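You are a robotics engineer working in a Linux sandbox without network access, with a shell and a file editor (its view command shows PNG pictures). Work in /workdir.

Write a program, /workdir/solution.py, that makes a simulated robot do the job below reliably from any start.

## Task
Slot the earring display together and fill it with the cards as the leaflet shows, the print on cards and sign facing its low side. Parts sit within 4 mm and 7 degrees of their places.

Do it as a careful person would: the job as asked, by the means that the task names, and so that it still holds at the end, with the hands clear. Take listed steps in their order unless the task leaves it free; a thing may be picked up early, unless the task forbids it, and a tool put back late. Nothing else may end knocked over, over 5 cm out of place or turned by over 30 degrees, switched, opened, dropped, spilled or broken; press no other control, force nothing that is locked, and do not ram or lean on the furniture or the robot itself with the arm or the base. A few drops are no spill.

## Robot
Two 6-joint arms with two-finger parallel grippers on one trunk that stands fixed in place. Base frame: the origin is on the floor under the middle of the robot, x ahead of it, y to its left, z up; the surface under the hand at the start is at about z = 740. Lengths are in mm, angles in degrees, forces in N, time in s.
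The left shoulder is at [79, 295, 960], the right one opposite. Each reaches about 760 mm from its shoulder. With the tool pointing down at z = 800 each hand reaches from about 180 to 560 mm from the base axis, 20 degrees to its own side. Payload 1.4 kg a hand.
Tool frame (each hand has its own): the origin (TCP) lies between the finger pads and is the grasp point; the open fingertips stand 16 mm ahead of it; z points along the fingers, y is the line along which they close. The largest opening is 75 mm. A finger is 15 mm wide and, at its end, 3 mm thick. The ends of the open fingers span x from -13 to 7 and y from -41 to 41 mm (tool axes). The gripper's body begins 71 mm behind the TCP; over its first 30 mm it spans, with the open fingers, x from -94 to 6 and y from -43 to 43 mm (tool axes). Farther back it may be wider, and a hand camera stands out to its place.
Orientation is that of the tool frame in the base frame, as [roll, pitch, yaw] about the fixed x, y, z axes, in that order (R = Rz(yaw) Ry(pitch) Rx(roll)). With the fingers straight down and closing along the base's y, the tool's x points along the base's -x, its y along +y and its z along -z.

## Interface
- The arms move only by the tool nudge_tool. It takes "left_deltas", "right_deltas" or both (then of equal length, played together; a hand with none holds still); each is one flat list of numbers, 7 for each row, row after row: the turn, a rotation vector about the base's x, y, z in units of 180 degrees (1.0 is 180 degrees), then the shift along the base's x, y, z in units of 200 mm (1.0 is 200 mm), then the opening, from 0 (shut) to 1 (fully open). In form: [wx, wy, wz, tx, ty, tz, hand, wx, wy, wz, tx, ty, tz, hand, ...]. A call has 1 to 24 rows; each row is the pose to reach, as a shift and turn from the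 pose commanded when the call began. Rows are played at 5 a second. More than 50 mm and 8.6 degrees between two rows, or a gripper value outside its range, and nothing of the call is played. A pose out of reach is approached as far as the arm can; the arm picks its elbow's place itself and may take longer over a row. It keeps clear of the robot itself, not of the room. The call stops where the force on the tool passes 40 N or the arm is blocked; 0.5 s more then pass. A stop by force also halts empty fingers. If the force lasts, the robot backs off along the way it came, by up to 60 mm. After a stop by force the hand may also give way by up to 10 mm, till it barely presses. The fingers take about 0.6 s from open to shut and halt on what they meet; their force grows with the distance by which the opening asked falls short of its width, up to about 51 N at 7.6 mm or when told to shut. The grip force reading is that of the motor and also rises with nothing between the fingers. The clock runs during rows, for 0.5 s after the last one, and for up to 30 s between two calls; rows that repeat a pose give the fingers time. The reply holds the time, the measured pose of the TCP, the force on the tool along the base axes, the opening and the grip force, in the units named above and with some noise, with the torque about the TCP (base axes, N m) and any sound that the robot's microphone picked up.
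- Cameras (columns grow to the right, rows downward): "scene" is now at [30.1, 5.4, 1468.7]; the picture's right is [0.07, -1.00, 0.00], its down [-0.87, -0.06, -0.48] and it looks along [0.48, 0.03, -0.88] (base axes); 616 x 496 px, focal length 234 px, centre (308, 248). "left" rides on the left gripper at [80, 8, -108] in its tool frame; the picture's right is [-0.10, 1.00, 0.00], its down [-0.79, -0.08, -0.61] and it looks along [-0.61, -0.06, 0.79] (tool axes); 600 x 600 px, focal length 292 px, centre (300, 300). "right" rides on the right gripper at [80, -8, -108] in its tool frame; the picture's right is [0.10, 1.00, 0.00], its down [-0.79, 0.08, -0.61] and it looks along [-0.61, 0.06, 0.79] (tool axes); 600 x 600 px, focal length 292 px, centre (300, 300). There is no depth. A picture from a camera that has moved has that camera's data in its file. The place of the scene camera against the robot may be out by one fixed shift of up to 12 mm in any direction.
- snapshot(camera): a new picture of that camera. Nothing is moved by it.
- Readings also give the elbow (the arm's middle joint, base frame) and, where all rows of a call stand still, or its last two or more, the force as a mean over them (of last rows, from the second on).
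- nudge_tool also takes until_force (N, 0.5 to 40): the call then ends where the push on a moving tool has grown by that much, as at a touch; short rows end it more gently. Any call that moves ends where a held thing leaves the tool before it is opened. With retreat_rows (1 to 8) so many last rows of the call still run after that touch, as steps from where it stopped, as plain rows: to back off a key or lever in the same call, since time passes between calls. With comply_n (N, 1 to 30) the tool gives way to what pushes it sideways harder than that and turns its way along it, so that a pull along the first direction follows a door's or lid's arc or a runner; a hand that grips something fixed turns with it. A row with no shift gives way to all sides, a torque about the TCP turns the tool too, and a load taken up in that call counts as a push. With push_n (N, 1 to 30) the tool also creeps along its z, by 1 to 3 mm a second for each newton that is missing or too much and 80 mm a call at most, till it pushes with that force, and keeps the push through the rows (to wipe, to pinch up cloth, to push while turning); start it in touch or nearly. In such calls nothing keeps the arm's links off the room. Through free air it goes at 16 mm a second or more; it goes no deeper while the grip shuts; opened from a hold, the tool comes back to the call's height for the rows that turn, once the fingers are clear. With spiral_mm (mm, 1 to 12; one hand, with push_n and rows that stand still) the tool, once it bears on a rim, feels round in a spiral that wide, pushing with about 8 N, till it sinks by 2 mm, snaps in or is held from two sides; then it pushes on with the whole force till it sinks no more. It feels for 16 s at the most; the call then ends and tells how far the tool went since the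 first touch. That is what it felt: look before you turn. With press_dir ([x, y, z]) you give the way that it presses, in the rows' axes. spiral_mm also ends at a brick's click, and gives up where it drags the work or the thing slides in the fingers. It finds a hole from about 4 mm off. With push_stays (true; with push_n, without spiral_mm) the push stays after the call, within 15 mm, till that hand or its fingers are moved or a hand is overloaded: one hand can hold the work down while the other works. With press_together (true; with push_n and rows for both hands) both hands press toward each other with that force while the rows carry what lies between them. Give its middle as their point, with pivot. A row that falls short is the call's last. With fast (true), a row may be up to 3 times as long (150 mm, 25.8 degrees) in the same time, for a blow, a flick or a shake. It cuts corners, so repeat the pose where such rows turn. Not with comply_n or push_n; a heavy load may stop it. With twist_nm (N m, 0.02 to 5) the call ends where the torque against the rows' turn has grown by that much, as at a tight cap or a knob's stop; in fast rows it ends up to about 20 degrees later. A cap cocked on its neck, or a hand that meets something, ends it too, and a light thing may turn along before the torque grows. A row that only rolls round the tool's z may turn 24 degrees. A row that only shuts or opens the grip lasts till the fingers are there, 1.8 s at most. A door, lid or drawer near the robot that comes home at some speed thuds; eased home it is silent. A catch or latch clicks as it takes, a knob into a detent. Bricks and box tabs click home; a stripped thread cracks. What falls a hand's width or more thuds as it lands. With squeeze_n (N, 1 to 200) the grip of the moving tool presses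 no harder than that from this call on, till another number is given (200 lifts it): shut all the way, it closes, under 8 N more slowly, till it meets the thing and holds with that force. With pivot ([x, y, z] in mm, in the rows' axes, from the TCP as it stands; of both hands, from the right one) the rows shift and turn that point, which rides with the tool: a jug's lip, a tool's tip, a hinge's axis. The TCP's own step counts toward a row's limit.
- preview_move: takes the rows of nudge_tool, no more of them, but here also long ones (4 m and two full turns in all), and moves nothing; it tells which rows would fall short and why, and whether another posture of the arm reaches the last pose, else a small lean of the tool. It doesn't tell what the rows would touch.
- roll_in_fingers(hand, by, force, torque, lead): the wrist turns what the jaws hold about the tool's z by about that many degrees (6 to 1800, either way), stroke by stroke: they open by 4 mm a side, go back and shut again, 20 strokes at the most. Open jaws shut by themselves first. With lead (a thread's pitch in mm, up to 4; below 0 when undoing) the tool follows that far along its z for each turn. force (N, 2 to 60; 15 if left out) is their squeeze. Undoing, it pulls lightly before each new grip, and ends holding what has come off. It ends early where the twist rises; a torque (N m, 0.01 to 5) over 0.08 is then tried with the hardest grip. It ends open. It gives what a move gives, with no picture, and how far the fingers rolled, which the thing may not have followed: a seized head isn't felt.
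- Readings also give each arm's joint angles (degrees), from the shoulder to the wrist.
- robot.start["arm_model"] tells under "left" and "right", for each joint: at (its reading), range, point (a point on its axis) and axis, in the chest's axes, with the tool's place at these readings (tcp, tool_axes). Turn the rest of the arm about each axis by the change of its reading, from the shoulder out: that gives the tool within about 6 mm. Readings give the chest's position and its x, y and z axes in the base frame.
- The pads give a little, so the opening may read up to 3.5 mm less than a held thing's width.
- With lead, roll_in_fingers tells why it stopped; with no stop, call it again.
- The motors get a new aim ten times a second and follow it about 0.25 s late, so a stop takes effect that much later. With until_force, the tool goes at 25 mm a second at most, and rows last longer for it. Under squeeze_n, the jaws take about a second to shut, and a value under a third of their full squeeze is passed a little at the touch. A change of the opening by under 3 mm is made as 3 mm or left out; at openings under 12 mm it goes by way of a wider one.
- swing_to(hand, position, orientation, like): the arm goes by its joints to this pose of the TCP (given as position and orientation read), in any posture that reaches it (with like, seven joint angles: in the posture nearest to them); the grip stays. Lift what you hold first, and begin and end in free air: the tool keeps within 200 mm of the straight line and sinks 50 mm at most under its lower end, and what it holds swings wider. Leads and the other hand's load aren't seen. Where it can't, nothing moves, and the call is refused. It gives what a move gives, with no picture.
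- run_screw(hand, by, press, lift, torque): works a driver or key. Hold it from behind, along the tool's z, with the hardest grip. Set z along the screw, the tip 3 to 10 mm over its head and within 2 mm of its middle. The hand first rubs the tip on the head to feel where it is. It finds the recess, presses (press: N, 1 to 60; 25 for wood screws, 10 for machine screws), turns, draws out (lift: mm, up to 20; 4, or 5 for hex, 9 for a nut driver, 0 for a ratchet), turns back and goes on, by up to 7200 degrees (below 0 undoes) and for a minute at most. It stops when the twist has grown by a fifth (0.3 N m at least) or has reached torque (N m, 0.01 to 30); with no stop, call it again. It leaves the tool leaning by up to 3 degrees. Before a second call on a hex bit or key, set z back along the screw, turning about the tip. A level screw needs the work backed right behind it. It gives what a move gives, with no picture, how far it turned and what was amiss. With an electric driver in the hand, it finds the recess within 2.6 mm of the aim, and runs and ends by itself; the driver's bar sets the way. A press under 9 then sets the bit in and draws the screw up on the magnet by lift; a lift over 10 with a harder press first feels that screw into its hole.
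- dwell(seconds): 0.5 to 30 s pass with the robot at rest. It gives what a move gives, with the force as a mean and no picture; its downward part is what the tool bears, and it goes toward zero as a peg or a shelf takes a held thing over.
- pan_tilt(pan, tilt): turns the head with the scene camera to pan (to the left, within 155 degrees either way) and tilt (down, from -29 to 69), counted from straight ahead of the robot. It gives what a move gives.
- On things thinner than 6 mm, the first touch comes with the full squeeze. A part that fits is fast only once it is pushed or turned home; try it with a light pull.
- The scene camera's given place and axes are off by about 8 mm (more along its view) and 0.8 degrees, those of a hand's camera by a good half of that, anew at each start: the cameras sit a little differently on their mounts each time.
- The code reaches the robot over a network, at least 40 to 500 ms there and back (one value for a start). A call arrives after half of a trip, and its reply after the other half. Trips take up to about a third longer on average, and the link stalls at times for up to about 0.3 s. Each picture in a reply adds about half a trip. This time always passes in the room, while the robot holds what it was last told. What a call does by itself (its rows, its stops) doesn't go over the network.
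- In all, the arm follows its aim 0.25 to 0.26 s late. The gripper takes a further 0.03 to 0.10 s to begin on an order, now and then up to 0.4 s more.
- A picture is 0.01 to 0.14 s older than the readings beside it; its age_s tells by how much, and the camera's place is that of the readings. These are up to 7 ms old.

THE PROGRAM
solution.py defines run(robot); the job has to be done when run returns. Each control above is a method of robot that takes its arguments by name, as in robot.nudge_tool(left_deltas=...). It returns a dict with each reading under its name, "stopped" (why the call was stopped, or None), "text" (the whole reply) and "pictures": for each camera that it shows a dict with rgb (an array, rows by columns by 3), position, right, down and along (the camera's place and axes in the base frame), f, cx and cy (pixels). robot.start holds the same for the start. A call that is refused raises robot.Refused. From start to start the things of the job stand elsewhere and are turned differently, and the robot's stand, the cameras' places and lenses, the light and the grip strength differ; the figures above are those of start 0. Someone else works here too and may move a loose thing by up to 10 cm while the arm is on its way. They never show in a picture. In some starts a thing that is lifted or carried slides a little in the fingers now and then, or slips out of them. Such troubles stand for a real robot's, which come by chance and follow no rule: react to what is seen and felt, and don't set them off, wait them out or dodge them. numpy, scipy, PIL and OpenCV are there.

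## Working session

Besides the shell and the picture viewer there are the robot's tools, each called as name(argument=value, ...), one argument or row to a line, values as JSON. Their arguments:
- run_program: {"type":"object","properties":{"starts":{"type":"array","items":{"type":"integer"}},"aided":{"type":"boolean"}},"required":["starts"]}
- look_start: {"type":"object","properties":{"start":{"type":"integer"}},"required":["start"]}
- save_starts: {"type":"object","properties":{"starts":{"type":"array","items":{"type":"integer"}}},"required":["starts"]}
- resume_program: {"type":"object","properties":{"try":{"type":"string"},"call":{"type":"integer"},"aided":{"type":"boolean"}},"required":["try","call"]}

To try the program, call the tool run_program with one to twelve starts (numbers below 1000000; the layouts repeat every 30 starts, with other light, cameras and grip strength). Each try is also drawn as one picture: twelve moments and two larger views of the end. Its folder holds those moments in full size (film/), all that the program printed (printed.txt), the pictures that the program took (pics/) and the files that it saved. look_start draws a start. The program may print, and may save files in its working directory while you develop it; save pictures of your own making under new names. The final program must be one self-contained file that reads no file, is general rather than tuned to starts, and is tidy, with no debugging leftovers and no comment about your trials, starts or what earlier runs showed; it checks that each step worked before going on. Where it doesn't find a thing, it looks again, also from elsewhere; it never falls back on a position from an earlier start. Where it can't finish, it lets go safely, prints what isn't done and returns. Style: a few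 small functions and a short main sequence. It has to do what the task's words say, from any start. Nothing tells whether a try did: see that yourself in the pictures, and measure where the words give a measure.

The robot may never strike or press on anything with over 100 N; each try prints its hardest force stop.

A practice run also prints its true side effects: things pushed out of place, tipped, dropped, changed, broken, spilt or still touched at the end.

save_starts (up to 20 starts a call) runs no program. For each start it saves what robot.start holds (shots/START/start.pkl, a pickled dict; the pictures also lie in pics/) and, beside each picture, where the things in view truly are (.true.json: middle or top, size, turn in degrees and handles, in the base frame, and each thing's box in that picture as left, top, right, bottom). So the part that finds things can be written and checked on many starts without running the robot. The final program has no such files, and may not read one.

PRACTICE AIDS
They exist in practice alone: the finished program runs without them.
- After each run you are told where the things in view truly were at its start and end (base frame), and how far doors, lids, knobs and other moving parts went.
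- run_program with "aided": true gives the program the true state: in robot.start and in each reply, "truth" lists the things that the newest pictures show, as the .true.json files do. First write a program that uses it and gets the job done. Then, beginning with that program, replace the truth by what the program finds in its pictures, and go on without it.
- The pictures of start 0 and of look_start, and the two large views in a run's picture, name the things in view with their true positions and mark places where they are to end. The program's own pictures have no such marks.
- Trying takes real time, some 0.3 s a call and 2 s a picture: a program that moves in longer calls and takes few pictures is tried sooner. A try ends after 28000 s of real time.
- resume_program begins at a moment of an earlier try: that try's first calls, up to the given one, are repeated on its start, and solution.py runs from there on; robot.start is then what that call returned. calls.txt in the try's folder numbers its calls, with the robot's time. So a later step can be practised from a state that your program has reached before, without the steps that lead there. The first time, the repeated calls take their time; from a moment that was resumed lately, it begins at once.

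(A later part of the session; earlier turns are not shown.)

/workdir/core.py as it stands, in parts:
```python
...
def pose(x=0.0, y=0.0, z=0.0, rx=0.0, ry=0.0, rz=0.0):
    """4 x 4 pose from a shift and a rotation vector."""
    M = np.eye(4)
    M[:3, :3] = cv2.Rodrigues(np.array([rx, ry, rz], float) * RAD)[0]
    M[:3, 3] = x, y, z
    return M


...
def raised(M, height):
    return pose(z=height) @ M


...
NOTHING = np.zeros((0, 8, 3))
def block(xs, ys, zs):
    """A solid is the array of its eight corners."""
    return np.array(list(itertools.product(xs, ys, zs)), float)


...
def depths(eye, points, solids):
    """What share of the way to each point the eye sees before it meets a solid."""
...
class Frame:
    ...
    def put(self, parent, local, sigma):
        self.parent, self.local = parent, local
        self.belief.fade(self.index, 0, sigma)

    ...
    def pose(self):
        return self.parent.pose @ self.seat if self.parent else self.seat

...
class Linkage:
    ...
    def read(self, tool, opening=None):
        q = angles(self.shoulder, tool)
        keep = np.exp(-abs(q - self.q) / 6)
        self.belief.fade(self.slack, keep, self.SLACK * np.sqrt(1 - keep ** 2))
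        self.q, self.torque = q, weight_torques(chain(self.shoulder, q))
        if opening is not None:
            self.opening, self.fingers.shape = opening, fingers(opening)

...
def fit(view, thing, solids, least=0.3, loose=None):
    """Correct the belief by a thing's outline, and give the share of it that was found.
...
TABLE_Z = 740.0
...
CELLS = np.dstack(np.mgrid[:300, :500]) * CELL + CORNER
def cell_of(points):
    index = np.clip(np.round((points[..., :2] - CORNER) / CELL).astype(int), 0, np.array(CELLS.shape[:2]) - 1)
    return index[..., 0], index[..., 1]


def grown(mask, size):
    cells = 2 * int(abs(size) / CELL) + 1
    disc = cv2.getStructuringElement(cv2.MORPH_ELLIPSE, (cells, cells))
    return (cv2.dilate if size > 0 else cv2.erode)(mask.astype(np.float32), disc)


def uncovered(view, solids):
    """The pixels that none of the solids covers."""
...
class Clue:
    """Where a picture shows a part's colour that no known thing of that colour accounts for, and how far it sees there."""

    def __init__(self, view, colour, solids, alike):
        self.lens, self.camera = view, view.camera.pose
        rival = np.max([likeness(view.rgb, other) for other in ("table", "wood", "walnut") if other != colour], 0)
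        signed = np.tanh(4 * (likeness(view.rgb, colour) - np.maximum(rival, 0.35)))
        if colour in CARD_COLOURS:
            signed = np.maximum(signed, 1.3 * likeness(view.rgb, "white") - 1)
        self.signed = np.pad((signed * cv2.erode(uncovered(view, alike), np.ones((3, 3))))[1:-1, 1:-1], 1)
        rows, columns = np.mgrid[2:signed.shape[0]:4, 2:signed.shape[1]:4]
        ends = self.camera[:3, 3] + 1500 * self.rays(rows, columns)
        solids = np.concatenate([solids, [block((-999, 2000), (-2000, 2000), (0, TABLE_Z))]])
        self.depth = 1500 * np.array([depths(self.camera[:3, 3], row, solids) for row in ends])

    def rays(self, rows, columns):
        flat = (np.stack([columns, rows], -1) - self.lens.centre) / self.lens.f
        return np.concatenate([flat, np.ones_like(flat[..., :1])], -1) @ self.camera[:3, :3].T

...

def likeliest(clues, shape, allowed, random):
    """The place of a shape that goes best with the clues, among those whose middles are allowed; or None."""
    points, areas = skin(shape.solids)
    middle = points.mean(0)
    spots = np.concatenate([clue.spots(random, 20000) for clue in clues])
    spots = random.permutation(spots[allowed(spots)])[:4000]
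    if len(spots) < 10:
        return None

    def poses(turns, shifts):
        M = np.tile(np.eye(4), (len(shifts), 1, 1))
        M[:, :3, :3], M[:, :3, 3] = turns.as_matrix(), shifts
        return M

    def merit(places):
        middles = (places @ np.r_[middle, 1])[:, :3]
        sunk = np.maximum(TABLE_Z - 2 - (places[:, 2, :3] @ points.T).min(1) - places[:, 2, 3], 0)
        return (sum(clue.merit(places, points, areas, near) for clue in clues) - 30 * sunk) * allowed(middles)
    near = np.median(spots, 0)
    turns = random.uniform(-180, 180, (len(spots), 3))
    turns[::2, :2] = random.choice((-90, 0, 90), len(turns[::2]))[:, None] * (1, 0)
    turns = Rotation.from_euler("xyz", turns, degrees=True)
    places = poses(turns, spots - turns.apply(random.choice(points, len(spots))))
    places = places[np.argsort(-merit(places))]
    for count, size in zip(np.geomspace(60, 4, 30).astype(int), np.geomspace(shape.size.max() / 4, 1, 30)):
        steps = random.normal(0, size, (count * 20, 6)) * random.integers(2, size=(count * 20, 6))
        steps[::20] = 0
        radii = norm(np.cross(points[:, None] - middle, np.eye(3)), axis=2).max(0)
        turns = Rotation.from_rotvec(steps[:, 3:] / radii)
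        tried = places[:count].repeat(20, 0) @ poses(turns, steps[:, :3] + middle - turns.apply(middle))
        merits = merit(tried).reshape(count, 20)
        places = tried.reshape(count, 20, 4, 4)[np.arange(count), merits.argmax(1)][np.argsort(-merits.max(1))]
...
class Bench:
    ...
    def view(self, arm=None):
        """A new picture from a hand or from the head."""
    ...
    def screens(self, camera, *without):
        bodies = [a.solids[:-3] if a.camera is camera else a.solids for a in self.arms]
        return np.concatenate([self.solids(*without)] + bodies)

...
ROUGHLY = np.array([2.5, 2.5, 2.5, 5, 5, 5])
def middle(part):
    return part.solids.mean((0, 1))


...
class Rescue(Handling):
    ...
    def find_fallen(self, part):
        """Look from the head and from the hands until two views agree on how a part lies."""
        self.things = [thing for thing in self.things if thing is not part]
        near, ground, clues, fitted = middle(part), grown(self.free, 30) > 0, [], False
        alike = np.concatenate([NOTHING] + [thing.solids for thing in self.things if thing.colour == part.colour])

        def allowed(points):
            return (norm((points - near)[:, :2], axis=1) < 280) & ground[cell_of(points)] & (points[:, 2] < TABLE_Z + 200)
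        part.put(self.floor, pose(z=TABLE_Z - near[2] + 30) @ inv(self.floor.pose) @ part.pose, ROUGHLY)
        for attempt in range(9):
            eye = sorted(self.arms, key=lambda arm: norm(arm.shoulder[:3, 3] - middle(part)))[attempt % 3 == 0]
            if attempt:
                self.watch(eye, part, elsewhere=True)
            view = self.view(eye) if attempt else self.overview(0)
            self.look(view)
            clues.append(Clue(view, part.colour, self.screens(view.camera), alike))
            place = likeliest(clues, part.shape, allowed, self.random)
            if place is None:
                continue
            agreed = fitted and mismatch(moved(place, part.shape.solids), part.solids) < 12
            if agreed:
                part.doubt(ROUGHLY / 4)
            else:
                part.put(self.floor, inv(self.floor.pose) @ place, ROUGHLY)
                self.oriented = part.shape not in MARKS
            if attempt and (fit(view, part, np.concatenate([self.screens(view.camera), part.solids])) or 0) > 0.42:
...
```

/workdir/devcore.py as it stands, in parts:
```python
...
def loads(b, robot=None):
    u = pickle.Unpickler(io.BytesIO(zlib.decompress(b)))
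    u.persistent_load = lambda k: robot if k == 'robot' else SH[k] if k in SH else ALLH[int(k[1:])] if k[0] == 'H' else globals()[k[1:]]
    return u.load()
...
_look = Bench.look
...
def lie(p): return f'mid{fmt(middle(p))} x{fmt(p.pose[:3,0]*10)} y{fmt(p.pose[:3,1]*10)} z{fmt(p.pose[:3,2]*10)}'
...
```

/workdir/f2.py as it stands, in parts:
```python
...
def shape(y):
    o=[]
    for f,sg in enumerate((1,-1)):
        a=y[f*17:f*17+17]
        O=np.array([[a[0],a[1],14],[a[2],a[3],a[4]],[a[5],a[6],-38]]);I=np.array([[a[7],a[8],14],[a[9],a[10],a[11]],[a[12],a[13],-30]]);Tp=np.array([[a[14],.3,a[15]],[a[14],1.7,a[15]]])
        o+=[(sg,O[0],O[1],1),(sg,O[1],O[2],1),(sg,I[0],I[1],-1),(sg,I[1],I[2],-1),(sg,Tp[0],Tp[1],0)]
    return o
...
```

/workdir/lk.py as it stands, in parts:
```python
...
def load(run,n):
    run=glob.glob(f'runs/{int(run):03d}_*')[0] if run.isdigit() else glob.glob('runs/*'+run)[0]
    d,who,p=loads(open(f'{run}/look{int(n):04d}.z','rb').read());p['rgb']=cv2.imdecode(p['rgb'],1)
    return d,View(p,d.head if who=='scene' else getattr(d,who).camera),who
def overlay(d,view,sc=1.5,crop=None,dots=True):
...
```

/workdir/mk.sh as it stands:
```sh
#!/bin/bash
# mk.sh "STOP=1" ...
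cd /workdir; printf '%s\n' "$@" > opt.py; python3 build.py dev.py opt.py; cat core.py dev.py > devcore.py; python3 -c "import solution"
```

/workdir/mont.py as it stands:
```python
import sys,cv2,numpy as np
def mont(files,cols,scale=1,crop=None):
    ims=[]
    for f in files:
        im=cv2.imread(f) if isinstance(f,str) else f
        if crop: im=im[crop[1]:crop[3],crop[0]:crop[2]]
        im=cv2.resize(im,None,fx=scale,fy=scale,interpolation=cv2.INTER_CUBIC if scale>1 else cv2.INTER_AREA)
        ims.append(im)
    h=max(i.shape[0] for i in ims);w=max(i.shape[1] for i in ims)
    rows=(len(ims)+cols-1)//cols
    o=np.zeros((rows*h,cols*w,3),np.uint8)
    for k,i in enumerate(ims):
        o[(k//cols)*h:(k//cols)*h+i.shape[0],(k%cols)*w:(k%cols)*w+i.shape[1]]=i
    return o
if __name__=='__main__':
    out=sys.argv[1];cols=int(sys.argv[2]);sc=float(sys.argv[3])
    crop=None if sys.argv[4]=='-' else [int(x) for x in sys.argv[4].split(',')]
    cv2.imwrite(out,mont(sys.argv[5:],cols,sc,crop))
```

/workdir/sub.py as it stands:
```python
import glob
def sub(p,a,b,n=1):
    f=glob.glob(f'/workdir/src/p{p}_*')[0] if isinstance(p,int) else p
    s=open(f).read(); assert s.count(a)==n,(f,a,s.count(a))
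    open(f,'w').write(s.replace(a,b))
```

```bash
cd /workdir && sed -n 150,200p runs/034_start53/log.txt | grep -v " look " | cut -c1-260; grep -n "TEXT" runs/034_start*/log.txt | cut -c1-260 | head -20; sed -n 236,242p runs/034_start53/calls.txt | cut -c1-200
```

```text
   DOWN rail [0.6 0.5 7.3] [-0.2 0.6 6.6] r0.3
   pressed [-0.0 0.0 -7.0] -> [-0.2 -0.1 -0.9] [0.7 0.2 -0.6] r0.2 lean-1.0
   squared [0.0 0.0 -14.0] [5.0 -0.0 0.0] -> [0.8 0.0 -1.2] [0.9 0.2 -0.5] r0.1 lean-0.1
  STATE LEAN-0.0 side h0.2 x0.1 r0.3; side h0.2 x0.1 r-0.3; rail h-0.4 x0.4 r0.2;
 227 t554 plan rail right [-50.0 -2.7 22.2] tilt0 flip0 lean12
 230 t566 go left n1 q[55, -8, 98, 72, 0, 0]
 231 t572 go right n2 q[68, 59, 53, 72, 12, -22]
 235 t578 hover right n1 [-0.7 0.3 0.0 -0.1 -0.2 0.1]
   TEXT 236 ["right hand out of reach, approached as far as the arm can: row 1 (row 1: the arm would meet the robot's body; short by 6.0 mm and 0.0 degrees)"]
   TEXT 238 []
 238 t581 pinch rail right False w0.0/18 F[-1.4 -2.3 0.5]
  TROUBLE the right arm fell short
  RECOVER 240 None
 245 t602 go right n2 q[-55, -8, 98, 72, 0, 0]
 247 t603 plan rail right [-50.0 -4.4 23.0] tilt0 flip0 lean20
 251 t621 go right n2 q[66, 63, 51, 74, 20, -22] err[-0.6 -1.4 1.6 -0.8 -0.0 -0.1] bias[-0.1 0.5 0.3 -0.1 0.1 -0.0]
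 255 t626 hover right n1 [-0.6 -0.8 1.9 -0.3 -0.3 0.3]
   TEXT 256 ["right hand out of reach, approached as far as the arm can: row 2 (row 2: the arm would meet the robot's body; short by 7.0 mm and 0.0 degrees)"]
   TEXT 258 []
 258 t630 close_on rail True w18.8 off[1.2 5.3 -4.2 20.0 -0.0 -0.0]
 261 t641 go right n2 q[32, 33, 84, 64, 1, -54] err[-0.4 0.6 -2.8 2.0 1.0 -0.8] bias[0.5 1.3 0.7 -0.7 0.1 0.7]
 266 t653 go left n1 q[-28, 14, 108, 42, -42, 94]
 269 t656 hover right n1 [-0.6 0.5 2.4 -0.7 -0.0 0.3]
 276 t668 hover right n5 [-0.1 -0.0 1.3 -0.6 -0.2 -0.1]
   DOWN rail [0.2 -0.2 5.8] [0.5 -0.5 5.2] r0.4
   pressed [0.0 0.0 -7.0] -> [0.1 -0.1 2.5] [0.8 -0.5 0.5] r0.6 lean1.0
runs/034_start53/log.txt:168:   TEXT 236 ["right hand out of reach, approached as far as the arm can: row 1 (row 1: the arm would meet the robot's body; short by 6.0 mm and 0.0 degrees)"]
runs/034_start53/log.txt:169:   TEXT 238 []
runs/034_start53/log.txt:180:   TEXT 256 ["right hand out of reach, approached as far as the arm can: row 2 (row 2: the arm would meet the robot's body; short by 7.0 mm and 0.0 degrees)"]
runs/034_start53/log.txt:181:   TEXT 258 []
runs/034_start53/log.txt:803:   TEXT 1162 ['right hand out of reach, approached as far as the arm can: row 3 (row 3: joint 4 at its end (1 is at the shoulder); short by 5.0 mm and 1.0 degrees)']
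runs/034_start53/log.txt:806:   TEXT 1163 []
236 578.4 s nudge_tool
237 579.3 s nudge_tool
238 581.2 s nudge_tool
239 582.6 s nudge_tool
240 585.6 s nudge_tool
241 587.3 s nudge_tool
242 589.0 s nudge_tool
```

```bash
cd /workdir && sed -n 116,522p runs/034_start54/log.txt | grep -v " look \| go \| hover " | cut -c1-175 | head -150
```

```text
STEP 3 set_rails call 151 t 347.3 real 484 cpu 88
 151 t347 plan rail left [0.0 0.0 20.0] tilt-15 flip1 lean0
 160 t370 close_on rail True w17.4 off[0.5 -0.0 0.1 -0.0 -0.2 -0.0]
   DOWN rail [-0.5 -0.1 5.1] [0.3 0.5 5.0] r0.2
   pressed [0.0 0.0 -7.0] -> [-1.7 -0.2 2.7] [0.8 0.2 -0.4] r0.8 lean1.4
   eased [0.0 0.0 -2.5] [1.5 -0.0 -0.0] [0.0 0.0 0.0] -> [-1.7 -0.2 2.9] [0.7 0.2 -0.3] r0.8 lean1.5
   eased [0.0 0.0 -2.5] [2.7 0.0 0.0] [0.0 0.0 0.0] -> [-1.5 -0.2 2.4] [0.7 0.2 -0.2] r0.8 lean1.8
   eased [0.0 0.0 -2.5] [3.9 0.0 -0.0] [0.0 0.0 0.0] -> [-0.5 0.0 0.7] [0.8 0.2 -0.1] r0.8 lean2.5
   pressed [0.0 0.0 -11.9] -> [-0.7 -0.0 -0.2] [0.7 0.3 -0.2] r0.6 lean2.5
   squared [0.0 0.0 -14.0] [-8.1 0.0 -0.0] -> [-1.5 -0.1 -0.1] [0.8 0.3 -0.3] r0.9 lean1.3
   squared [0.0 0.0 -14.0] [-6.8 0.0 -0.0] -> [-1.5 -0.0 -0.1] [0.8 0.2 -0.3] r1.0 lean1.0
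   squared [0.0 0.0 -14.0] [-7.7 0.0 -0.0] -> [-1.5 -0.0 -0.1] [0.8 0.1 -0.4] r0.6 lean0.8
   squared [0.0 0.0 -14.0] [-8.5 0.0 -0.0] -> [-1.6 0.0 -0.1] [0.7 0.1 -0.3] r0.8 lean0.4
  STATE LEAN0.5 side h0.3 x-0.3 r1.2; side h-0.2 x0.2 r-0.2; rail h-0.1 x-0.4 r1.0;
 223 t482 plan rail left [0.0 0.0 20.0] tilt0 flip0 lean0
 232 t503 close_on rail True w17.4 off[-0.1 0.0 0.6 0.0 -0.0 0.0]
   DOWN rail [-0.3 0.4 6.4] [0.9 -0.6 6.8] r0.1
   pressed [0.0 0.0 -7.0] -> [-1.9 -0.3 -1.0] [0.4 -1.0 2.5] r-0.2 lean-0.8
   pressed [0.0 0.0 -2.0] [0.0 0.0 -11.9] -> [-2.0 -0.4 -0.6] [0.1 -1.1 2.4] r-0.4 lean-0.9
   pressed [0.0 0.0 -2.0] [0.1 0.0 -16.1] -> [-2.2 -0.4 -0.7] [-0.2 -1.1 2.2] r-0.5 lean-0.8
   pressed [-0.1 0.0 -2.0] [0.1 0.0 -16.1] -> [-2.4 -0.6 -0.9] [-0.3 -1.1 2.1] r-0.4 lean-0.8
  STATE LEAN-0.8 side h0.5 x0.3 r0.1; side h-0.1 x0.2 r-1.8; rail h3.4 x-0.5 r0.7; rail h2.7 x-0.2 r-0.5;
  RESEAT rail [0.4 0.1 1.5 0.6 -1.2 0.0]
 277 t587 plan rail right [60.0 0.0 20.0] tilt-0 flip1 lean0
 288 t615 close_on rail True w17.4 off[0.5 -0.0 -0.7 -0.0 -1.1 0.0]
   DOWN rail [-0.2 0.4 -1.0] [1.7 0.4 3.9] r0.1
   eased [0.0 0.0 -2.5] [0.0 0.0 0.0] [-1.5 -0.0 0.0] -> [-0.3 0.3 -0.9] [1.6 0.4 3.8] r0.3 lean-1.1
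   eased [0.0 0.0 -2.5] [0.0 0.0 0.0] [-2.7 -0.0 0.0] -> [-0.4 0.2 -0.7] [1.5 0.4 3.7] r0.4 lean-1.0
   pressed [0.0 0.0 -2.0] [0.0 0.0 -7.0] -> [-0.5 0.2 -0.7] [0.9 0.2 0.2] r0.3 lean0.2
  STATE LEAN0.2 side h0.6 x0.3 r0.8; side h-0.2 x-0.1 r-0.3; rail h0.1 x0.3 r0.2; rail h7.8 x0.8 r-0.2;
  RESEAT rail [0.7 0.0 5.5 -0.3 1.5 -0.2]
 312 t650 plan rail left [-60.0 0.0 20.0] tilt0 flip0 lean0
 325 t684 close_on rail True w17.4 off[-0.5 0.0 -0.6 0.0 1.4 0.0]
   DOWN rail [0.2 -0.7 8.0] [1.0 -0.3 2.7] r-0.1
   pressed [-0.0 0.0 -7.0] -> [-1.0 -0.3 0.1] [0.9 -0.0 2.6] r-0.2 lean-1.2
   eased [-0.0 0.0 -2.5] [0.0 0.0 0.0] [-1.5 -0.0 0.0] -> [-1.1 -0.2 0.3] [0.8 -0.1 2.5] r-0.1 lean-1.2
   eased [-0.0 0.0 -2.5] [0.0 0.0 0.0] [-2.7 0.0 0.0] -> [-1.1 -0.1 0.3] [0.8 -0.0 2.5] r-0.2 lean-1.2
   eased [-0.0 0.0 -2.5] [0.0 0.0 0.0] [-3.9 -0.0 -0.0] -> [-1.0 -0.1 0.4] [0.7 -0.0 2.5] r-0.2 lean-1.2
   pressed [-0.0 0.0 -2.0] [-0.0 0.0 -11.9] -> [-1.0 -0.0 0.3] [0.8 -0.0 2.6] r-0.2 lean-1.2
   eased [-0.0 0.0 -2.5] [0.0 0.0 0.0] [-3.9 0.0 -0.0] -> [-1.0 -0.0 0.4] [0.8 -0.1 2.6] r-0.4 lean-1.2
   pressed [-0.0 0.0 -2.0] [-0.0 0.0 -16.1] -> [-1.0 0.0 0.3] [0.8 -0.0 2.7] r-0.4 lean-1.2
   pressed [-0.0 0.0 -2.0] [-0.0 0.0 -16.1] -> [-1.0 0.0 0.3] [0.7 -0.0 2.6] r-0.4 lean-1.3
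  STATE LEAN-1.0 side h-0.1 x0.0 r-0.0; side h0.6 x0.3 r-2.0; rail h3.5 x0.4 r0.4; rail h2.6 x-0.1 r-0.1;
  RESEAT rail [0.5 -0.0 1.8 0.4 -1.1 0.1]
 369 t743 plan rail right [60.0 0.0 20.0] tilt-0 flip1 lean0
 380 t772 close_on rail True w17.4 off[-0.2 0.0 -0.3 -0.0 -0.9 0.0]
   DOWN rail [-0.8 0.3 -0.4] [1.7 0.3 3.8] r0.1
   eased [0.0 0.0 -2.5] [0.0 0.0 0.0] [-1.5 -0.0 0.0] -> [-0.8 0.2 -0.2] [1.3 0.3 3.3] r0.1 lean-1.1
   pressed [0.0 0.0 -2.0] [0.0 0.0 -7.0] -> [-0.7 0.3 -0.6] [0.9 0.1 0.1] r-0.1 lean-0.3
  STATE LEAN-0.3 side h-0.4 x-0.0 r0.5; side h-0.1 x0.0 r-1.1; rail h0.1 x0.1 r0.3; rail h5.4 x0.4 r-0.4;
  RESEAT rail [0.5 0.1 3.9 -0.3 0.8 -0.1]
 401 t808 plan rail left [-60.0 0.0 20.0] tilt0 flip0 lean0
 413 t838 close_on rail True w17.4 off[0.7 0.0 0.7 0.0 0.8 0.0]
   DOWN rail [-0.1 -0.2 5.0] [0.5 -0.0 2.1] r-0.4
   pressed [-0.0 0.0 -7.0] -> [-0.9 -0.1 -0.2] [0.2 0.5 -0.4] r-0.6 lean-1.3
  STATE LEAN-1.2 side h-0.1 x-0.0 r-0.6; side h0.4 x0.1 r-1.8; rail h2.5 x-0.2 r-0.2; rail h0.9 x-0.3 r-0.5;
 426 t857 plan rail left [50.0 4.4 23.0] tilt-0 flip1 lean20
 435 t876 close_on rail True w17.4 off[0.1 -3.1 1.8 -20.0 0.2 -0.0]
   DOWN rail [-0.4 0.5 7.4] [0.3 0.9 7.8] r-0.1
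   eased [0.0 0.0 -2.5] [0.0 0.0 0.0] [-0.0 -1.5 0.0] -> [-0.4 2.1 7.1] [0.4 -0.3 7.6] r-0.1 lean-1.2
   eased [0.0 0.0 -2.5] [0.0 -2.7 0.0] [0.0 0.0 0.0] -> [-0.3 -0.4 4.7] [0.4 1.1 7.3] r-0.3 lean-1.3
   eased [0.0 0.0 -2.5] [0.0 0.0 0.0] [0.0 -3.9 -0.0] -> [-0.9 -0.2 3.6] [-0.1 -1.4 6.7] r-0.7 lean-1.3
   eased [0.0 0.0 -2.5] [0.0 0.0 0.0] [-0.0 3.9 -0.0] -> [-1.0 0.2 3.5] [-0.2 0.5 6.4] r-0.4 lean-1.3
   pressed [0.0 0.0 -7.0] -> [-0.6 0.3 0.1] [0.2 0.0 5.2] r-0.3 lean-1.3
   pressed [0.0 0.0 -2.0] [0.0 0.0 -11.9] -> [-0.7 0.3 -0.1] [0.1 -0.5 3.4] r-0.1 lean-1.3
   pressed [0.0 0.0 -2.0] [0.0 0.0 -16.1] -> [-0.8 0.3 0.1] [0.1 -0.7 0.6] r0.1 lean-1.3
  STATE LEAN-1.3 side h-0.4 x-0.2 r-0.4; side h0.0 x0.5 r-2.3; rail h3.3 x0.5 r0.3; rail h0.2 x-0.1 r-0.4; rail h0.5 x-0.4 r-0.4;
  RESEAT rail [0.5 -0.2 1.7 0.3 -1.0 -0.0]
 487 t956 plan rail right [60.0 0.0 20.0] tilt-0 flip1 lean0
 498 t986 close_on rail True w17.4 off[0.3 -0.0 -0.7 -0.0 -0.9 0.0]
   DOWN rail [-0.6 0.3 -0.5] [1.2 -0.3 3.1] r-0.0
   pressed [0.0 0.0 -2.0] [0.0 0.0 -7.0] -> [-0.6 0.5 -0.6] [0.9 -0.0 0.2] r-0.2 lean-0.8
   squared [0.0 0.0 -14.0] [4.5 -0.0 0.0] -> [0.3 0.6 -0.6] [1.0 0.1 -0.1] r-0.1 lean0.6
   squared [0.0 0.0 -14.0] [-5.6 0.0 -0.0] -> [-0.8 0.3 -0.4] [1.0 0.1 -0.1] r-0.0 lean0.1
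  STATE LEAN0.1 side h-0.3 x0.1 r0.8; side h-0.3 x0.1 r-0.5; rail h0.2 x0.3 r-0.7; rail h6.7 x0.2 r-0.5; rail h6.9 x-0.4 r-0.7;
  RESEAT rail [0.3 0.2 3.1 -0.4 1.9 0.1]
 523 t1029 plan rail left [-60.0 0.0 20.0] tilt0 flip0 lean0
 535 t1059 close_on rail True w17.4 off[0.3 0.0 1.2 0.0 1.5 0.0]
   DOWN rail [-0.4 -0.9 6.6] [0.4 -0.1 -0.2] r-0.3
   eased [-0.0 0.0 -2.5] [-0.0 1.5 0.0] [0.0 0.0 0.0] -> [-0.4 -0.5 5.9] [0.4 0.1 -0.2] r-0.3 lean-0.0
   pressed [4.1 0.0 -2.0] [0.0 0.0 -7.0] -> [-0.9 -0.3 0.1] [0.8 0.2 0.1] r-0.7 lean-1.2
  STATE LEAN-1.2 side h-0.0 x-0.0 r-0.2; side h0.2 x0.2 r-2.2; rail h3.5 x0.4 r-0.9; rail h-0.0 x-0.1 r-0.8; rail h0.2 x-0.4 r-0.4;
  RESEAT rail [0.4 0.2 1.7 -0.9 -1.0 0.1]
 552 t1084 plan rail right [60.0 0.0 20.0] tilt-0 flip1 lean0
 563 t1114 close_on rail True w17.4 off[0.2 -0.0 -0.6 -0.0 -1.0 0.0]
   DOWN rail [-0.3 0.3 -0.4] [1.2 0.5 2.9] r-0.2
   pressed [0.0 0.0 -2.0] [0.0 0.0 -7.0] -> [-0.1 0.2 -0.4] [0.9 0.1 -0.1] r-0.3 lean-0.4
  STATE LEAN-0.4 side h0.3 x0.4 r0.0; side h0.0 x0.1 r-0.8; rail h-0.2 x0.4 r-0.2; rail h5.2 x0.5 r-0.7; rail h4.1 x-0.2 r0.0;
  RESEAT rail [0.3 -0.2 2.7 -0.8 1.5 0.1]
 580 t1144 plan rail left [-60.0 0.0 20.0] tilt0 flip0 lean0
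 594 t1177 close_on rail True w17.4 off[1.8 0.0 2.9 0.0 1.0 0.0]
   DOWN rail [-0.2 -0.1 5.2] [0.5 0.2 -0.4] r-0.1
   pressed [5.0 0.0 -2.0] [-0.0 0.0 -7.0] -> [-0.3 0.0 0.1] [0.6 0.6 -0.8] r-0.2 lean-0.9
  STATE LEAN-0.9 side h-0.3 x-0.2 r-0.3; side h1.1 x0.1 r-1.5; rail h1.0 x-0.3 r0.3; rail h0.3 x0.1 r0.3; rail h2.6 x-0.4 r-0.1;
  RESEAT rail [-0.3 0.0 1.3 0.1 0.7 -0.2]
 611 t1209 plan rail left [-60.0 0.0 20.0] tilt0 flip0 lean0
 622 t1237 close_on rail True w17.4 off[-0.1 0.0 -0.6 0.0 0.6 0.0]
   DOWN rail [-0.4 0.5 2.1] [-0.2 -0.5 0.0] r0.0
   pressed [8.4 -0.1 -2.0] [-0.0 0.0 -7.0] -> [0.5 0.5 0.3] [0.9 -0.5 2.7] r0.1 lean-1.1
   eased [0.0 0.0 -2.5] [0.0 0.0 0.0] [-1.5 -0.0 -0.0] -> [-0.2 0.4 -0.1] [0.3 -0.5 2.0] r0.2 lean-0.9
   pressed [0.0 0.0 -2.0] [0.0 0.0 -11.9] -> [-0.3 0.5 0.1] [0.2 -0.5 1.8] r0.2 lean-0.9
   pressed [0.0 0.0 -2.0] [0.0 0.0 -16.1] -> [-0.4 0.5 0.1] [0.2 -0.4 0.7] r0.2 lean-0.9
  STATE LEAN-0.9 side h0.2 x-0.0 r-0.2; side h0.0 x0.1 r-1.7; rail h2.2 x-0.0 r0.5; rail h0.2 x0.1 r0.0; rail h0.5 x-0.0 r0.2;
  RESEAT rail [-0.0 0.1 0.9 0.5 -0.7 0.0]
 647 t1277 plan rail right [60.0 0.0 20.0] tilt-0 flip1 lean0
 659 t1308 close_on rail True w17.4 off[-0.6 0.0 0.1 -0.0 -0.7 0.0]
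   DOWN rail [-0.6 0.8 -0.8] [0.8 0.1 2.0] r0.1
   pressed [0.0 0.0 -2.0] [0.0 0.0 -7.0] -> [-0.2 1.0 -1.1] [0.8 0.0 -0.0] r-0.0 lean-0.6
   squared [0.1 0.0 -14.0] [4.3 -0.0 0.0] -> [0.8 0.8 -1.5] [1.1 0.1 -0.0] r0.5 lean0.6
   squared [0.1 0.0 -14.0] [-5.5 0.0 -0.0] -> [-0.2 0.7 -1.0] [1.0 0.1 0.2] r0.5 lean0.2
  STATE LEAN0.1 side h1.4 x-0.0 r0.6; side h0.0 x-0.0 r-0.5; rail h0.3 x0.6 r0.5; rail h4.4 x0.5 r0.1; rail h4.6 x0.1 r-0.3;
  RESEAT rail [0.0 0.0 2.7 -0.1 1.4 -0.2]
 684 t1349 plan rail left [-60.0 0.0 20.0] tilt0 flip0 lean0
 696 t1383 close_on rail True w17.1 off[-0.0 0.0 -1.0 0.0 1.2 0.0]
   DOWN rail [-0.2 0.5 4.4] [0.1 -0.1 0.4] r-0.2
   pressed [4.5 -0.0 -2.0] [0.0 0.0 -7.0] -> [0.5 0.3 0.1] [0.9 -0.3 0.1] r-0.4 lean-0.7
  STATE LEAN-0.7 side h-0.2 x-0.1 r0.2; side h-0.3 x-0.1 r-1.7; rail h3.4 x0.3 r0.4; rail h0.2 x-0.1 r0.1; rail h-0.0 x0.7 r-0.3;
STEP 4 set_cards call 709 t 1404.0 real 1974 cpu 192
```

```bash
cd /workdir && cat ff.py; sed -n 1,60p lk.py; ls runs/034_start41 | tr '\n' ' ' | cut -c1-1500
```

```text
from lk import *
import time
def clue(d,v,part):
    alike=np.concatenate([NOTHING]+[t.solids for t in d.things if t.colour==part.colour and t is not part])
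    return Clue(v,part.colour,d.screens(v.camera,part),alike)
if __name__=='__main__':
  C=[];ims=[]
  for n in (607,612):
    d,v,who=load('027_start53',n);devcore._look(d,v)
    part=next(c for c in d.cards if c not in d.things)
    t0=time.time();C.append(clue(d,v,part));print(time.time()-t0,unpose(part.pose))
    near=part.pose[:3,3]
    P=likeliest(C,CARD,lambda p:norm((p-near)[:,:2],axis=1)<250,np.random.default_rng(0));print(time.time()-t0,unpose(P),moved(P,np.array([0,0,29])),P[:3,1])
    part.put(d.table,inv(d.table.pose)@P,(3,3,3,6,6,6));d.things.append(part)
    print(fit(v,part,d.screens(v.camera)),moved(part.pose,np.array([0,0,29])),part.pose[:3,1])
    print([contrast(v,moved(part.pose@T,MARKS[CARD].lines),d.screens(v.camera)) for T in MARKS[CARD].turns])
    ims+=[overlay(d,v,1),np.repeat((C[-1].signed*127+128).astype(np.uint8)[...,None],3,2)]
  cv2.imwrite('v/a.png',mont(ims,2))
# lk.py RUN n n n [-c crop thing] : replay looks and overlay
from devcore import *
import devcore,glob
from mont import mont
devcore.SAVE=False
def load(run,n):
    run=glob.glob(f'runs/{int(run):03d}_*')[0] if run.isdigit() else glob.glob('runs/*'+run)[0]
    d,who,p=loads(open(f'{run}/look{int(n):04d}.z','rb').read());p['rgb']=cv2.imdecode(p['rgb'],1)
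    return d,View(p,d.head if who=='scene' else getattr(d,who).camera),who
def overlay(d,view,sc=1.5,crop=None,dots=True):
    im=np.ascontiguousarray(np.clip(view.rgb,0,255).astype(np.uint8)[:,:,::-1]);o0=np.zeros(2)
    if crop is not None:
        c=view.project(moved(inv(view.camera.pose),crop[0]));h=crop[1];o0=np.clip(c-h,0,np.array(im.shape[1::-1])-2*h).astype(int);im=im[o0[1]:o0[1]+2*h,o0[0]:o0[0]+2*h]
    im=cv2.resize(im,None,fx=sc,fy=sc,interpolation=cv2.INTER_CUBIC)
    for t in d.things*dots:
        o=Outline(view,t.shape,t.belief.between(view.camera,t)[0],moved(inv(t.pose),d.screens(view.camera)))
        for u in (o.pixels+.5-o0)*sc:
            if 0<=u[1]<im.shape[0] and 0<=u[0]<im.shape[1]: im[int(u[1]),int(u[0])]=(255,0,255) if t.colour in('white','green') else (255,255,0)
    return im
if __name__=='__main__':
    A=[a for a in sys.argv[2:] if a[0]!='-'];F={a[1]:a[2:] for a in sys.argv[2:] if a[0]=='-'};ims=[]
    for n in A:
        d,v,who=load(sys.argv[1],n)
        if 'b' not in F: r=devcore._look(d,v);print(n,who,' '.join(f'{short(t)}{q*100:.0f}' for t,q in r.items() if q is not None))
        crop=None;sc=float(F.get('s',1))
        if 'c' in F:
            t=next((a.held for a in d.arms if a.held),d.base) if 't' not in F else eval('d.'+F['t']);crop=(moved(t.pose,np.array(eval(F.get('p','0,0,10')))),int(F['c']));sc=300*sc/crop[1]
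        ims.append(overlay(d,v,sc,crop,'n' not in F))
    cv2.imwrite('v/a.png',mont(ims,int(F.get('w',2))))
calls.txt ck01.z ck02.z ckfail.z ckr218.z ckr248.z ckr279.z ckr312.z ckr342.z ckr375.z ckr407.z film film.png log.txt look0008.z look0010.z look0012.z look0014.z look0019.z look0021.z look0024.z look0026.z look0034.z look0036.z look0044.z look0051.z look0055.z look0057.z look0064.z look0071.z look0075.z look0078.z look0088.z look0095.z look0100.z look0132.z look0140.z look0142.z look0157.z look0161.z look0163.z look0170.z look0171.z look0174.z look0175.z look0177.z look0178.z look0182.z look0183.z look0186.z look0187.z look0191.z look0192.z look0197.z look0199.z look0206.z look0207.z look0211.z look0212.z look0214.z look0215.z look0226.z look0228.z look0230.z look0232.z look0235.z look0237.z look0240.z look0242.z look0245.z look0248.z look0256.z look0258.z look0260.z look0262.z look0266.z look0268.z look0270.z look0273.z look0276.z look0279.z look0288.z look0290.z look0292.z look0294.z look0298.z look0301.z look0304.z look0306.z look0309.z look0312.z look0320.z look0322.z look0325.z look0328.z look0331.z look0333.z look0335.z look0337.z look0340.z look0342.z look0349.z look0351.z look0353.z look0356.z look0360.z look0363.z look0367.z look0369.z look0373.z look0375.z look0384.z look0386.z look0388.z look0390.z look0394.z look0397.z look0399.z look0402.z look0405.z look0407.z look0415.z look0417.z look0419.z look0421.z look0425.z look0427.z look0429.z look0432.z look0435.z look0438.z pics printed.txt solution.py 
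```

```bash
cd /workdir && cat > ff.py <<'E'
# ff.py RUN partexpr n n n : offline finder
from lk import *
import time
run,pe=sys.argv[1:3];C=[];ims=[]
for n in sys.argv[3:]:
    d,v,who=load(run,n);devcore._look(d,v);part=eval('d.'+pe)
    if not C: near=middle(part)
    alike=np.concatenate([NOTHING]+[t.solids for t in d.things if t.colour==part.colour and t is not part])
    C.append(Clue(v,part.colour,d.screens(v.camera,part),alike))
    P=likeliest(C,part.shape,lambda p:(norm((p-near)[:,:2],axis=1)<280)&(p[:,2]<940),np.random.default_rng(0))
    if P is not None:
        part.put(d.floor,inv(d.floor.pose)@P,ROUGHLY);d.things.append(part);print(n,who,lie(part),fit(v,part,d.screens(v.camera)),lie(part))
    ims+=[overlay(d,v,.75),cv2.resize(np.repeat((C[-1].signed*127+128).astype(np.uint8)[...,None],3,2),None,fx=.75,fy=.75)]
cv2.imwrite('v/a.png',mont(ims,4))
E
python3 ff.py 034_start41 'sides[1]' 228 232 237 248
```

```text
228 scene mid[197.1 -372.5 939.5] x[10.0 0.3 0.6] y[0.7 -3.5 -9.3] z[-0.0 9.3 -3.6] 0.0 mid[197.1 -372.5 939.5] x[10.0 0.3 0.6] y[0.7 -3.5 -9.3] z[-0.0 9.3 -3.6]
232 right mid[292.0 -388.5 936.3] x[7.2 6.9 -0.3] y[-1.7 2.2 9.6] z[6.7 -6.9 2.8] 0.0 mid[292.0 -388.5 936.3] x[7.2 6.9 -0.3] y[-1.7 2.2 9.6] z[6.7 -6.9 2.8]
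237 right mid[409.7 -378.3 932.9] x[-9.2 -0.7 -3.8] y[1.6 -9.6 -2.2] z[-3.5 -2.7 9.0] 0.0 mid[409.7 -378.3 932.9] x[-9.2 -0.7 -3.8] y[1.6 -9.6 -2.2] z[-3.5 -2.7 9.0]
248 right mid[340.6 -96.5 781.4] x[9.8 -1.6 -1.1] y[1.6 9.8 0.7] z[1.0 -0.8 9.9] 0.3656260419996956 mid[341.8 -97.7 780.6] x[9.9 -0.6 -1.1] y[0.7 10.0 0.6] z[1.0 -0.7 9.9]
```

View /workdir/v/a.png

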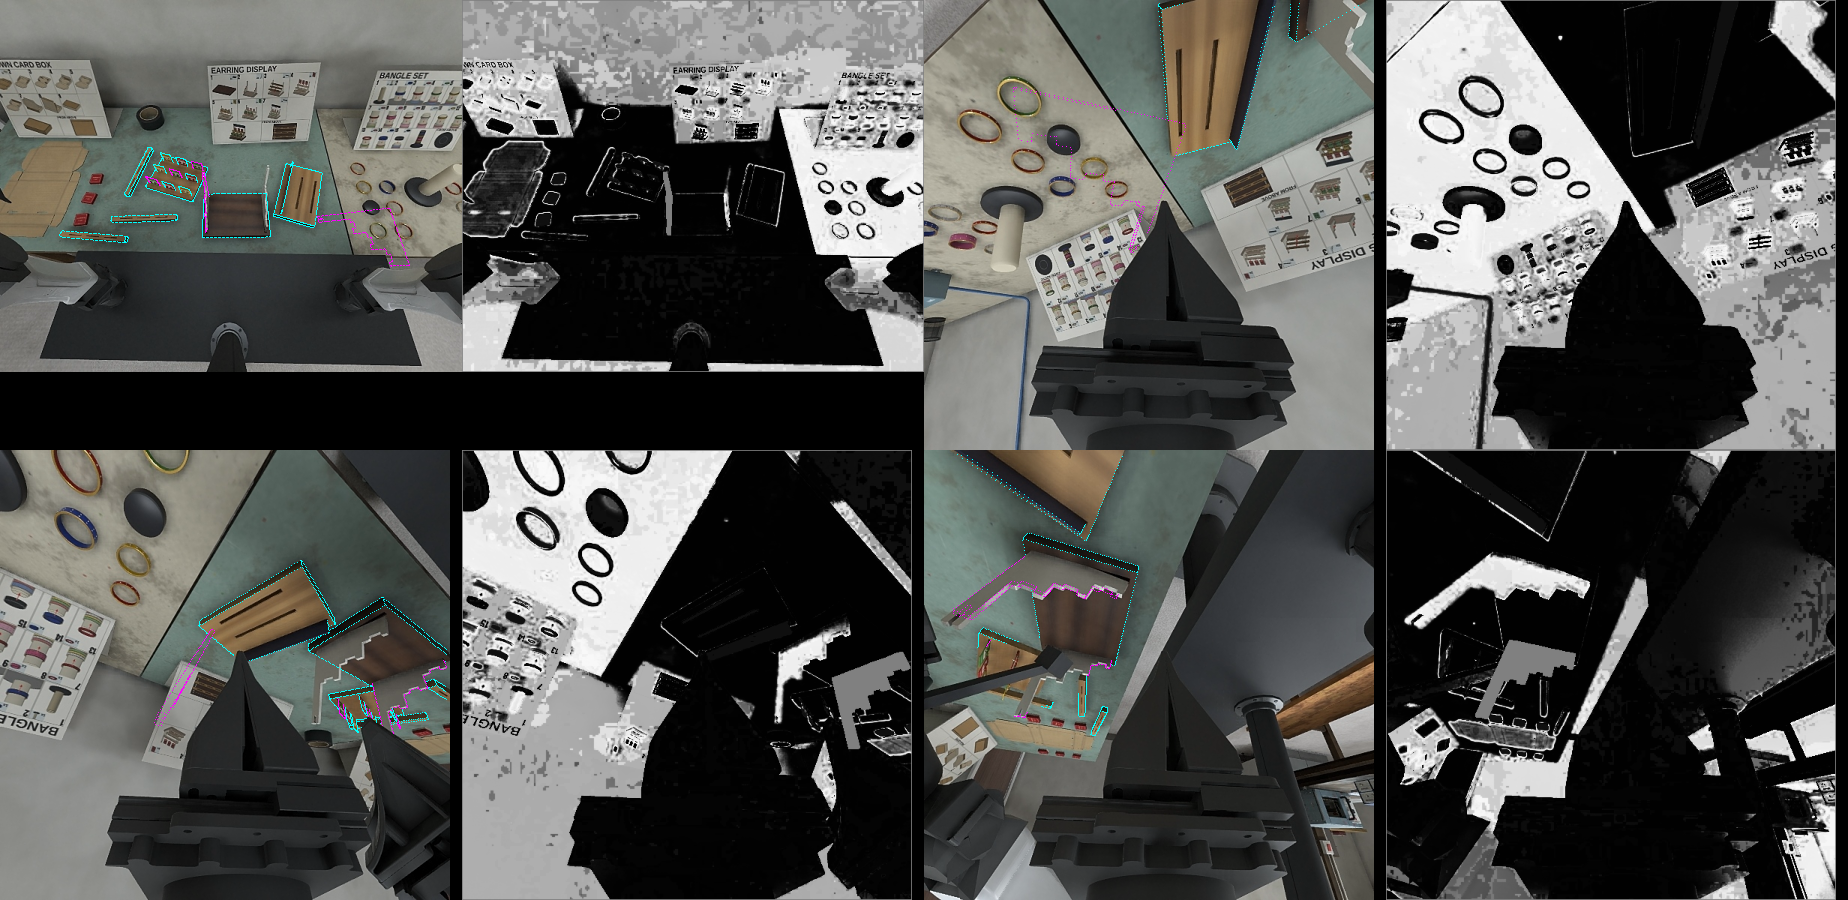

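```bash
cd /workdir && python3 - <<'E'
from sub import sub
sub(3,'''    """Where a picture shows a part's colour that no known thing of that colour accounts for, and how far it sees there."""

    def __init__(self, view, colour, solids, alike):
        self.lens, self.camera = view, view.camera.pose
''','''    """Where a picture shows a part's colour in front of known things of other colours, and how far it sees there."""

    def __init__(self, view, colour, solids, alike, ground):
        self.lens, self.camera = view, view.camera.pose
''')
sub(3,'''        self.signed = np.pad((signed * cv2.erode(uncovered(view, alike), np.ones((3, 3))))[1:-1, 1:-1], 1)
        rows, columns = np.mgrid[2:signed.shape[0]:4, 2:signed.shape[1]:4]
        ends = self.camera[:3, 3] + 1500 * self.rays(rows, columns)
        solids = np.concatenate([solids, [block((-999, 2000), (-2000, 2000), (0, TABLE_Z))]])
        self.depth = 1500 * np.array([depths(self.camera[:3, 3], row, solids) for row in ends])
''','''        eye, rays = self.camera[:3, 3], self.rays(*np.mgrid[2:signed.shape[0]:4, 2:signed.shape[1]:4])
        solids = np.concatenate([solids, [block((-999, 2000), (-2000, 2000), (0, TABLE_Z))]])
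        self.depth = 1500 * np.array([depths(eye, eye + 1500 * row, solids) for row in rays])
        ends = eye + rays * self.depth[..., None]
        known = np.where(ends[..., 2] < TABLE_Z + 3, ground[cell_of(ends)], ends[..., 2] < TABLE_Z + 130)
        signed = np.minimum(signed, cv2.resize(known.astype(np.float32), signed.shape[::-1]))
        self.signed = np.pad((signed * cv2.erode(uncovered(view, alike), np.ones((3, 3))))[1:-1, 1:-1], 1)
''')
sub(3,'''def likeliest(clues, shape, allowed, random):
    """The place of a shape that goes best with the clues, among those whose middles are allowed; or None."""''','''def likeliest(clues, shape, guesses, allowed, random):
    """The place of a shape that goes best with the clues, among those whose middles are allowed; or None."""''')
sub(3,'''    places = poses(turns, spots - turns.apply(random.choice(points, len(spots))))
''','''    places = np.concatenate([guesses, poses(turns, spots - turns.apply(random.choice(points, len(spots))))])
''')
sub(8,'''        near, ground, clues, fitted = middle(part), grown(self.free, 30) > 0, [], False
        alike = np.concatenate([NOTHING] + [thing.solids for thing in self.things if thing.colour == part.colour])

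        def allowed(points):
            return (norm((points - near)[:, :2], axis=1) < 280) & ground[cell_of(points)] & (points[:, 2] < TABLE_Z + 200)
''','''        near, guesses, clues, fitted = middle(part), [raised(part.pose, -drop) for drop in range(0, 60, 4)], [], False
        ground, around = (grown(self.free, -9) > 0) & (CELLS[..., 0] > 150), grown(self.free, 30) > 0
        alike = np.concatenate([NOTHING] + [thing.solids for thing in self.things if thing.colour == part.colour])

        def allowed(points):
            return (norm((points - near)[:, :2], axis=1) < 280) & around[cell_of(points)] & (points[:, 2] < TABLE_Z + 215)
''')
sub(8,'''self.screens(view.camera), alike))
            place = likeliest(clues, part.shape, allowed, self.random)
''','''self.screens(view.camera), alike, ground))
            place = likeliest(clues, part.shape, guesses + [part.pose], allowed, self.random)
''')
E
./mk.sh STOP=99; cat > ff.py <<'E'
# ff.py RUN partexpr n n n : offline finder
from lk import *
import time
run,pe=sys.argv[1:3];C=[];ims=[]
free=loads(open(glob.glob(f'runs/*{run}/ck01.z')[0],'rb').read())[0].free;ground=(grown(free, -9) > 0) & (CELLS[..., 0] > 150);around=grown(free,30)>0
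for n in sys.argv[3:]:
    d,v,who=load(run,n);devcore._look(d,v);part=eval('d.'+pe)
    if not C: near=middle(part)
    alike=np.concatenate([NOTHING]+[t.solids for t in d.things if t.colour==part.colour and t is not part])
    C.append(Clue(v,part.colour,d.screens(v.camera,part),alike,ground))
    P=likeliest(C,part.shape,[pose()],lambda p:(norm((p-near)[:,:2],axis=1)<280)&(p[:,2]<955)&around[cell_of(p)],np.random.default_rng(0))
    if P is not None:
        part.put(d.floor,inv(d.floor.pose)@P,ROUGHLY);d.things.append(part);print(n,who,lie(part),fit(v,part,d.screens(v.camera)),lie(part))
    ims+=[overlay(d,v,.6),cv2.resize(np.repeat((C[-1].signed*127+128).astype(np.uint8)[...,None],3,2),None,fx=.6,fy=.6)]
cv2.imwrite('v/a.png',mont(ims,4))
E
python3 ff.py 034_start41 'sides[1]' 228 232 237 248
```

```text
228 scene mid[340.7 -116.0 783.2] x[10.0 0.3 0.0] y[-0.3 10.0 -0.4] z[-0.1 0.4 10.0] 0.6259712869911721 mid[347.0 -118.4 782.3] x[9.9 0.2 -1.3] y[-0.2 10.0 -0.0] z[1.3 0.1 9.9]
232 right mid[325.6 -109.2 831.2] x[-9.6 0.2 2.7] y[0.2 -9.9 1.5] z[2.7 1.5 9.5] 0.0 mid[325.6 -109.2 831.2] x[-9.6 0.2 2.7] y[0.2 -9.9 1.5] z[2.7 1.5 9.5]
237 right mid[337.5 -114.7 804.5] x[9.9 0.3 -1.7] y[-0.3 10.0 -0.1] z[1.7 0.1 9.9] 0.6198400360539413 mid[336.7 -115.1 801.9] x[9.9 0.2 -1.5] y[-0.2 10.0 0.1] z[1.5 -0.1 9.9]
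248 right mid[339.6 -105.5 793.1] x[10.0 -0.3 -0.7] y[0.4 9.9 1.1] z[0.6 -1.1 9.9] 0.44691275598050334 mid[339.7 -107.4 796.2] x[10.0 0.2 -0.9] y[-0.1 10.0 0.8] z[0.9 -0.8 9.9]
```

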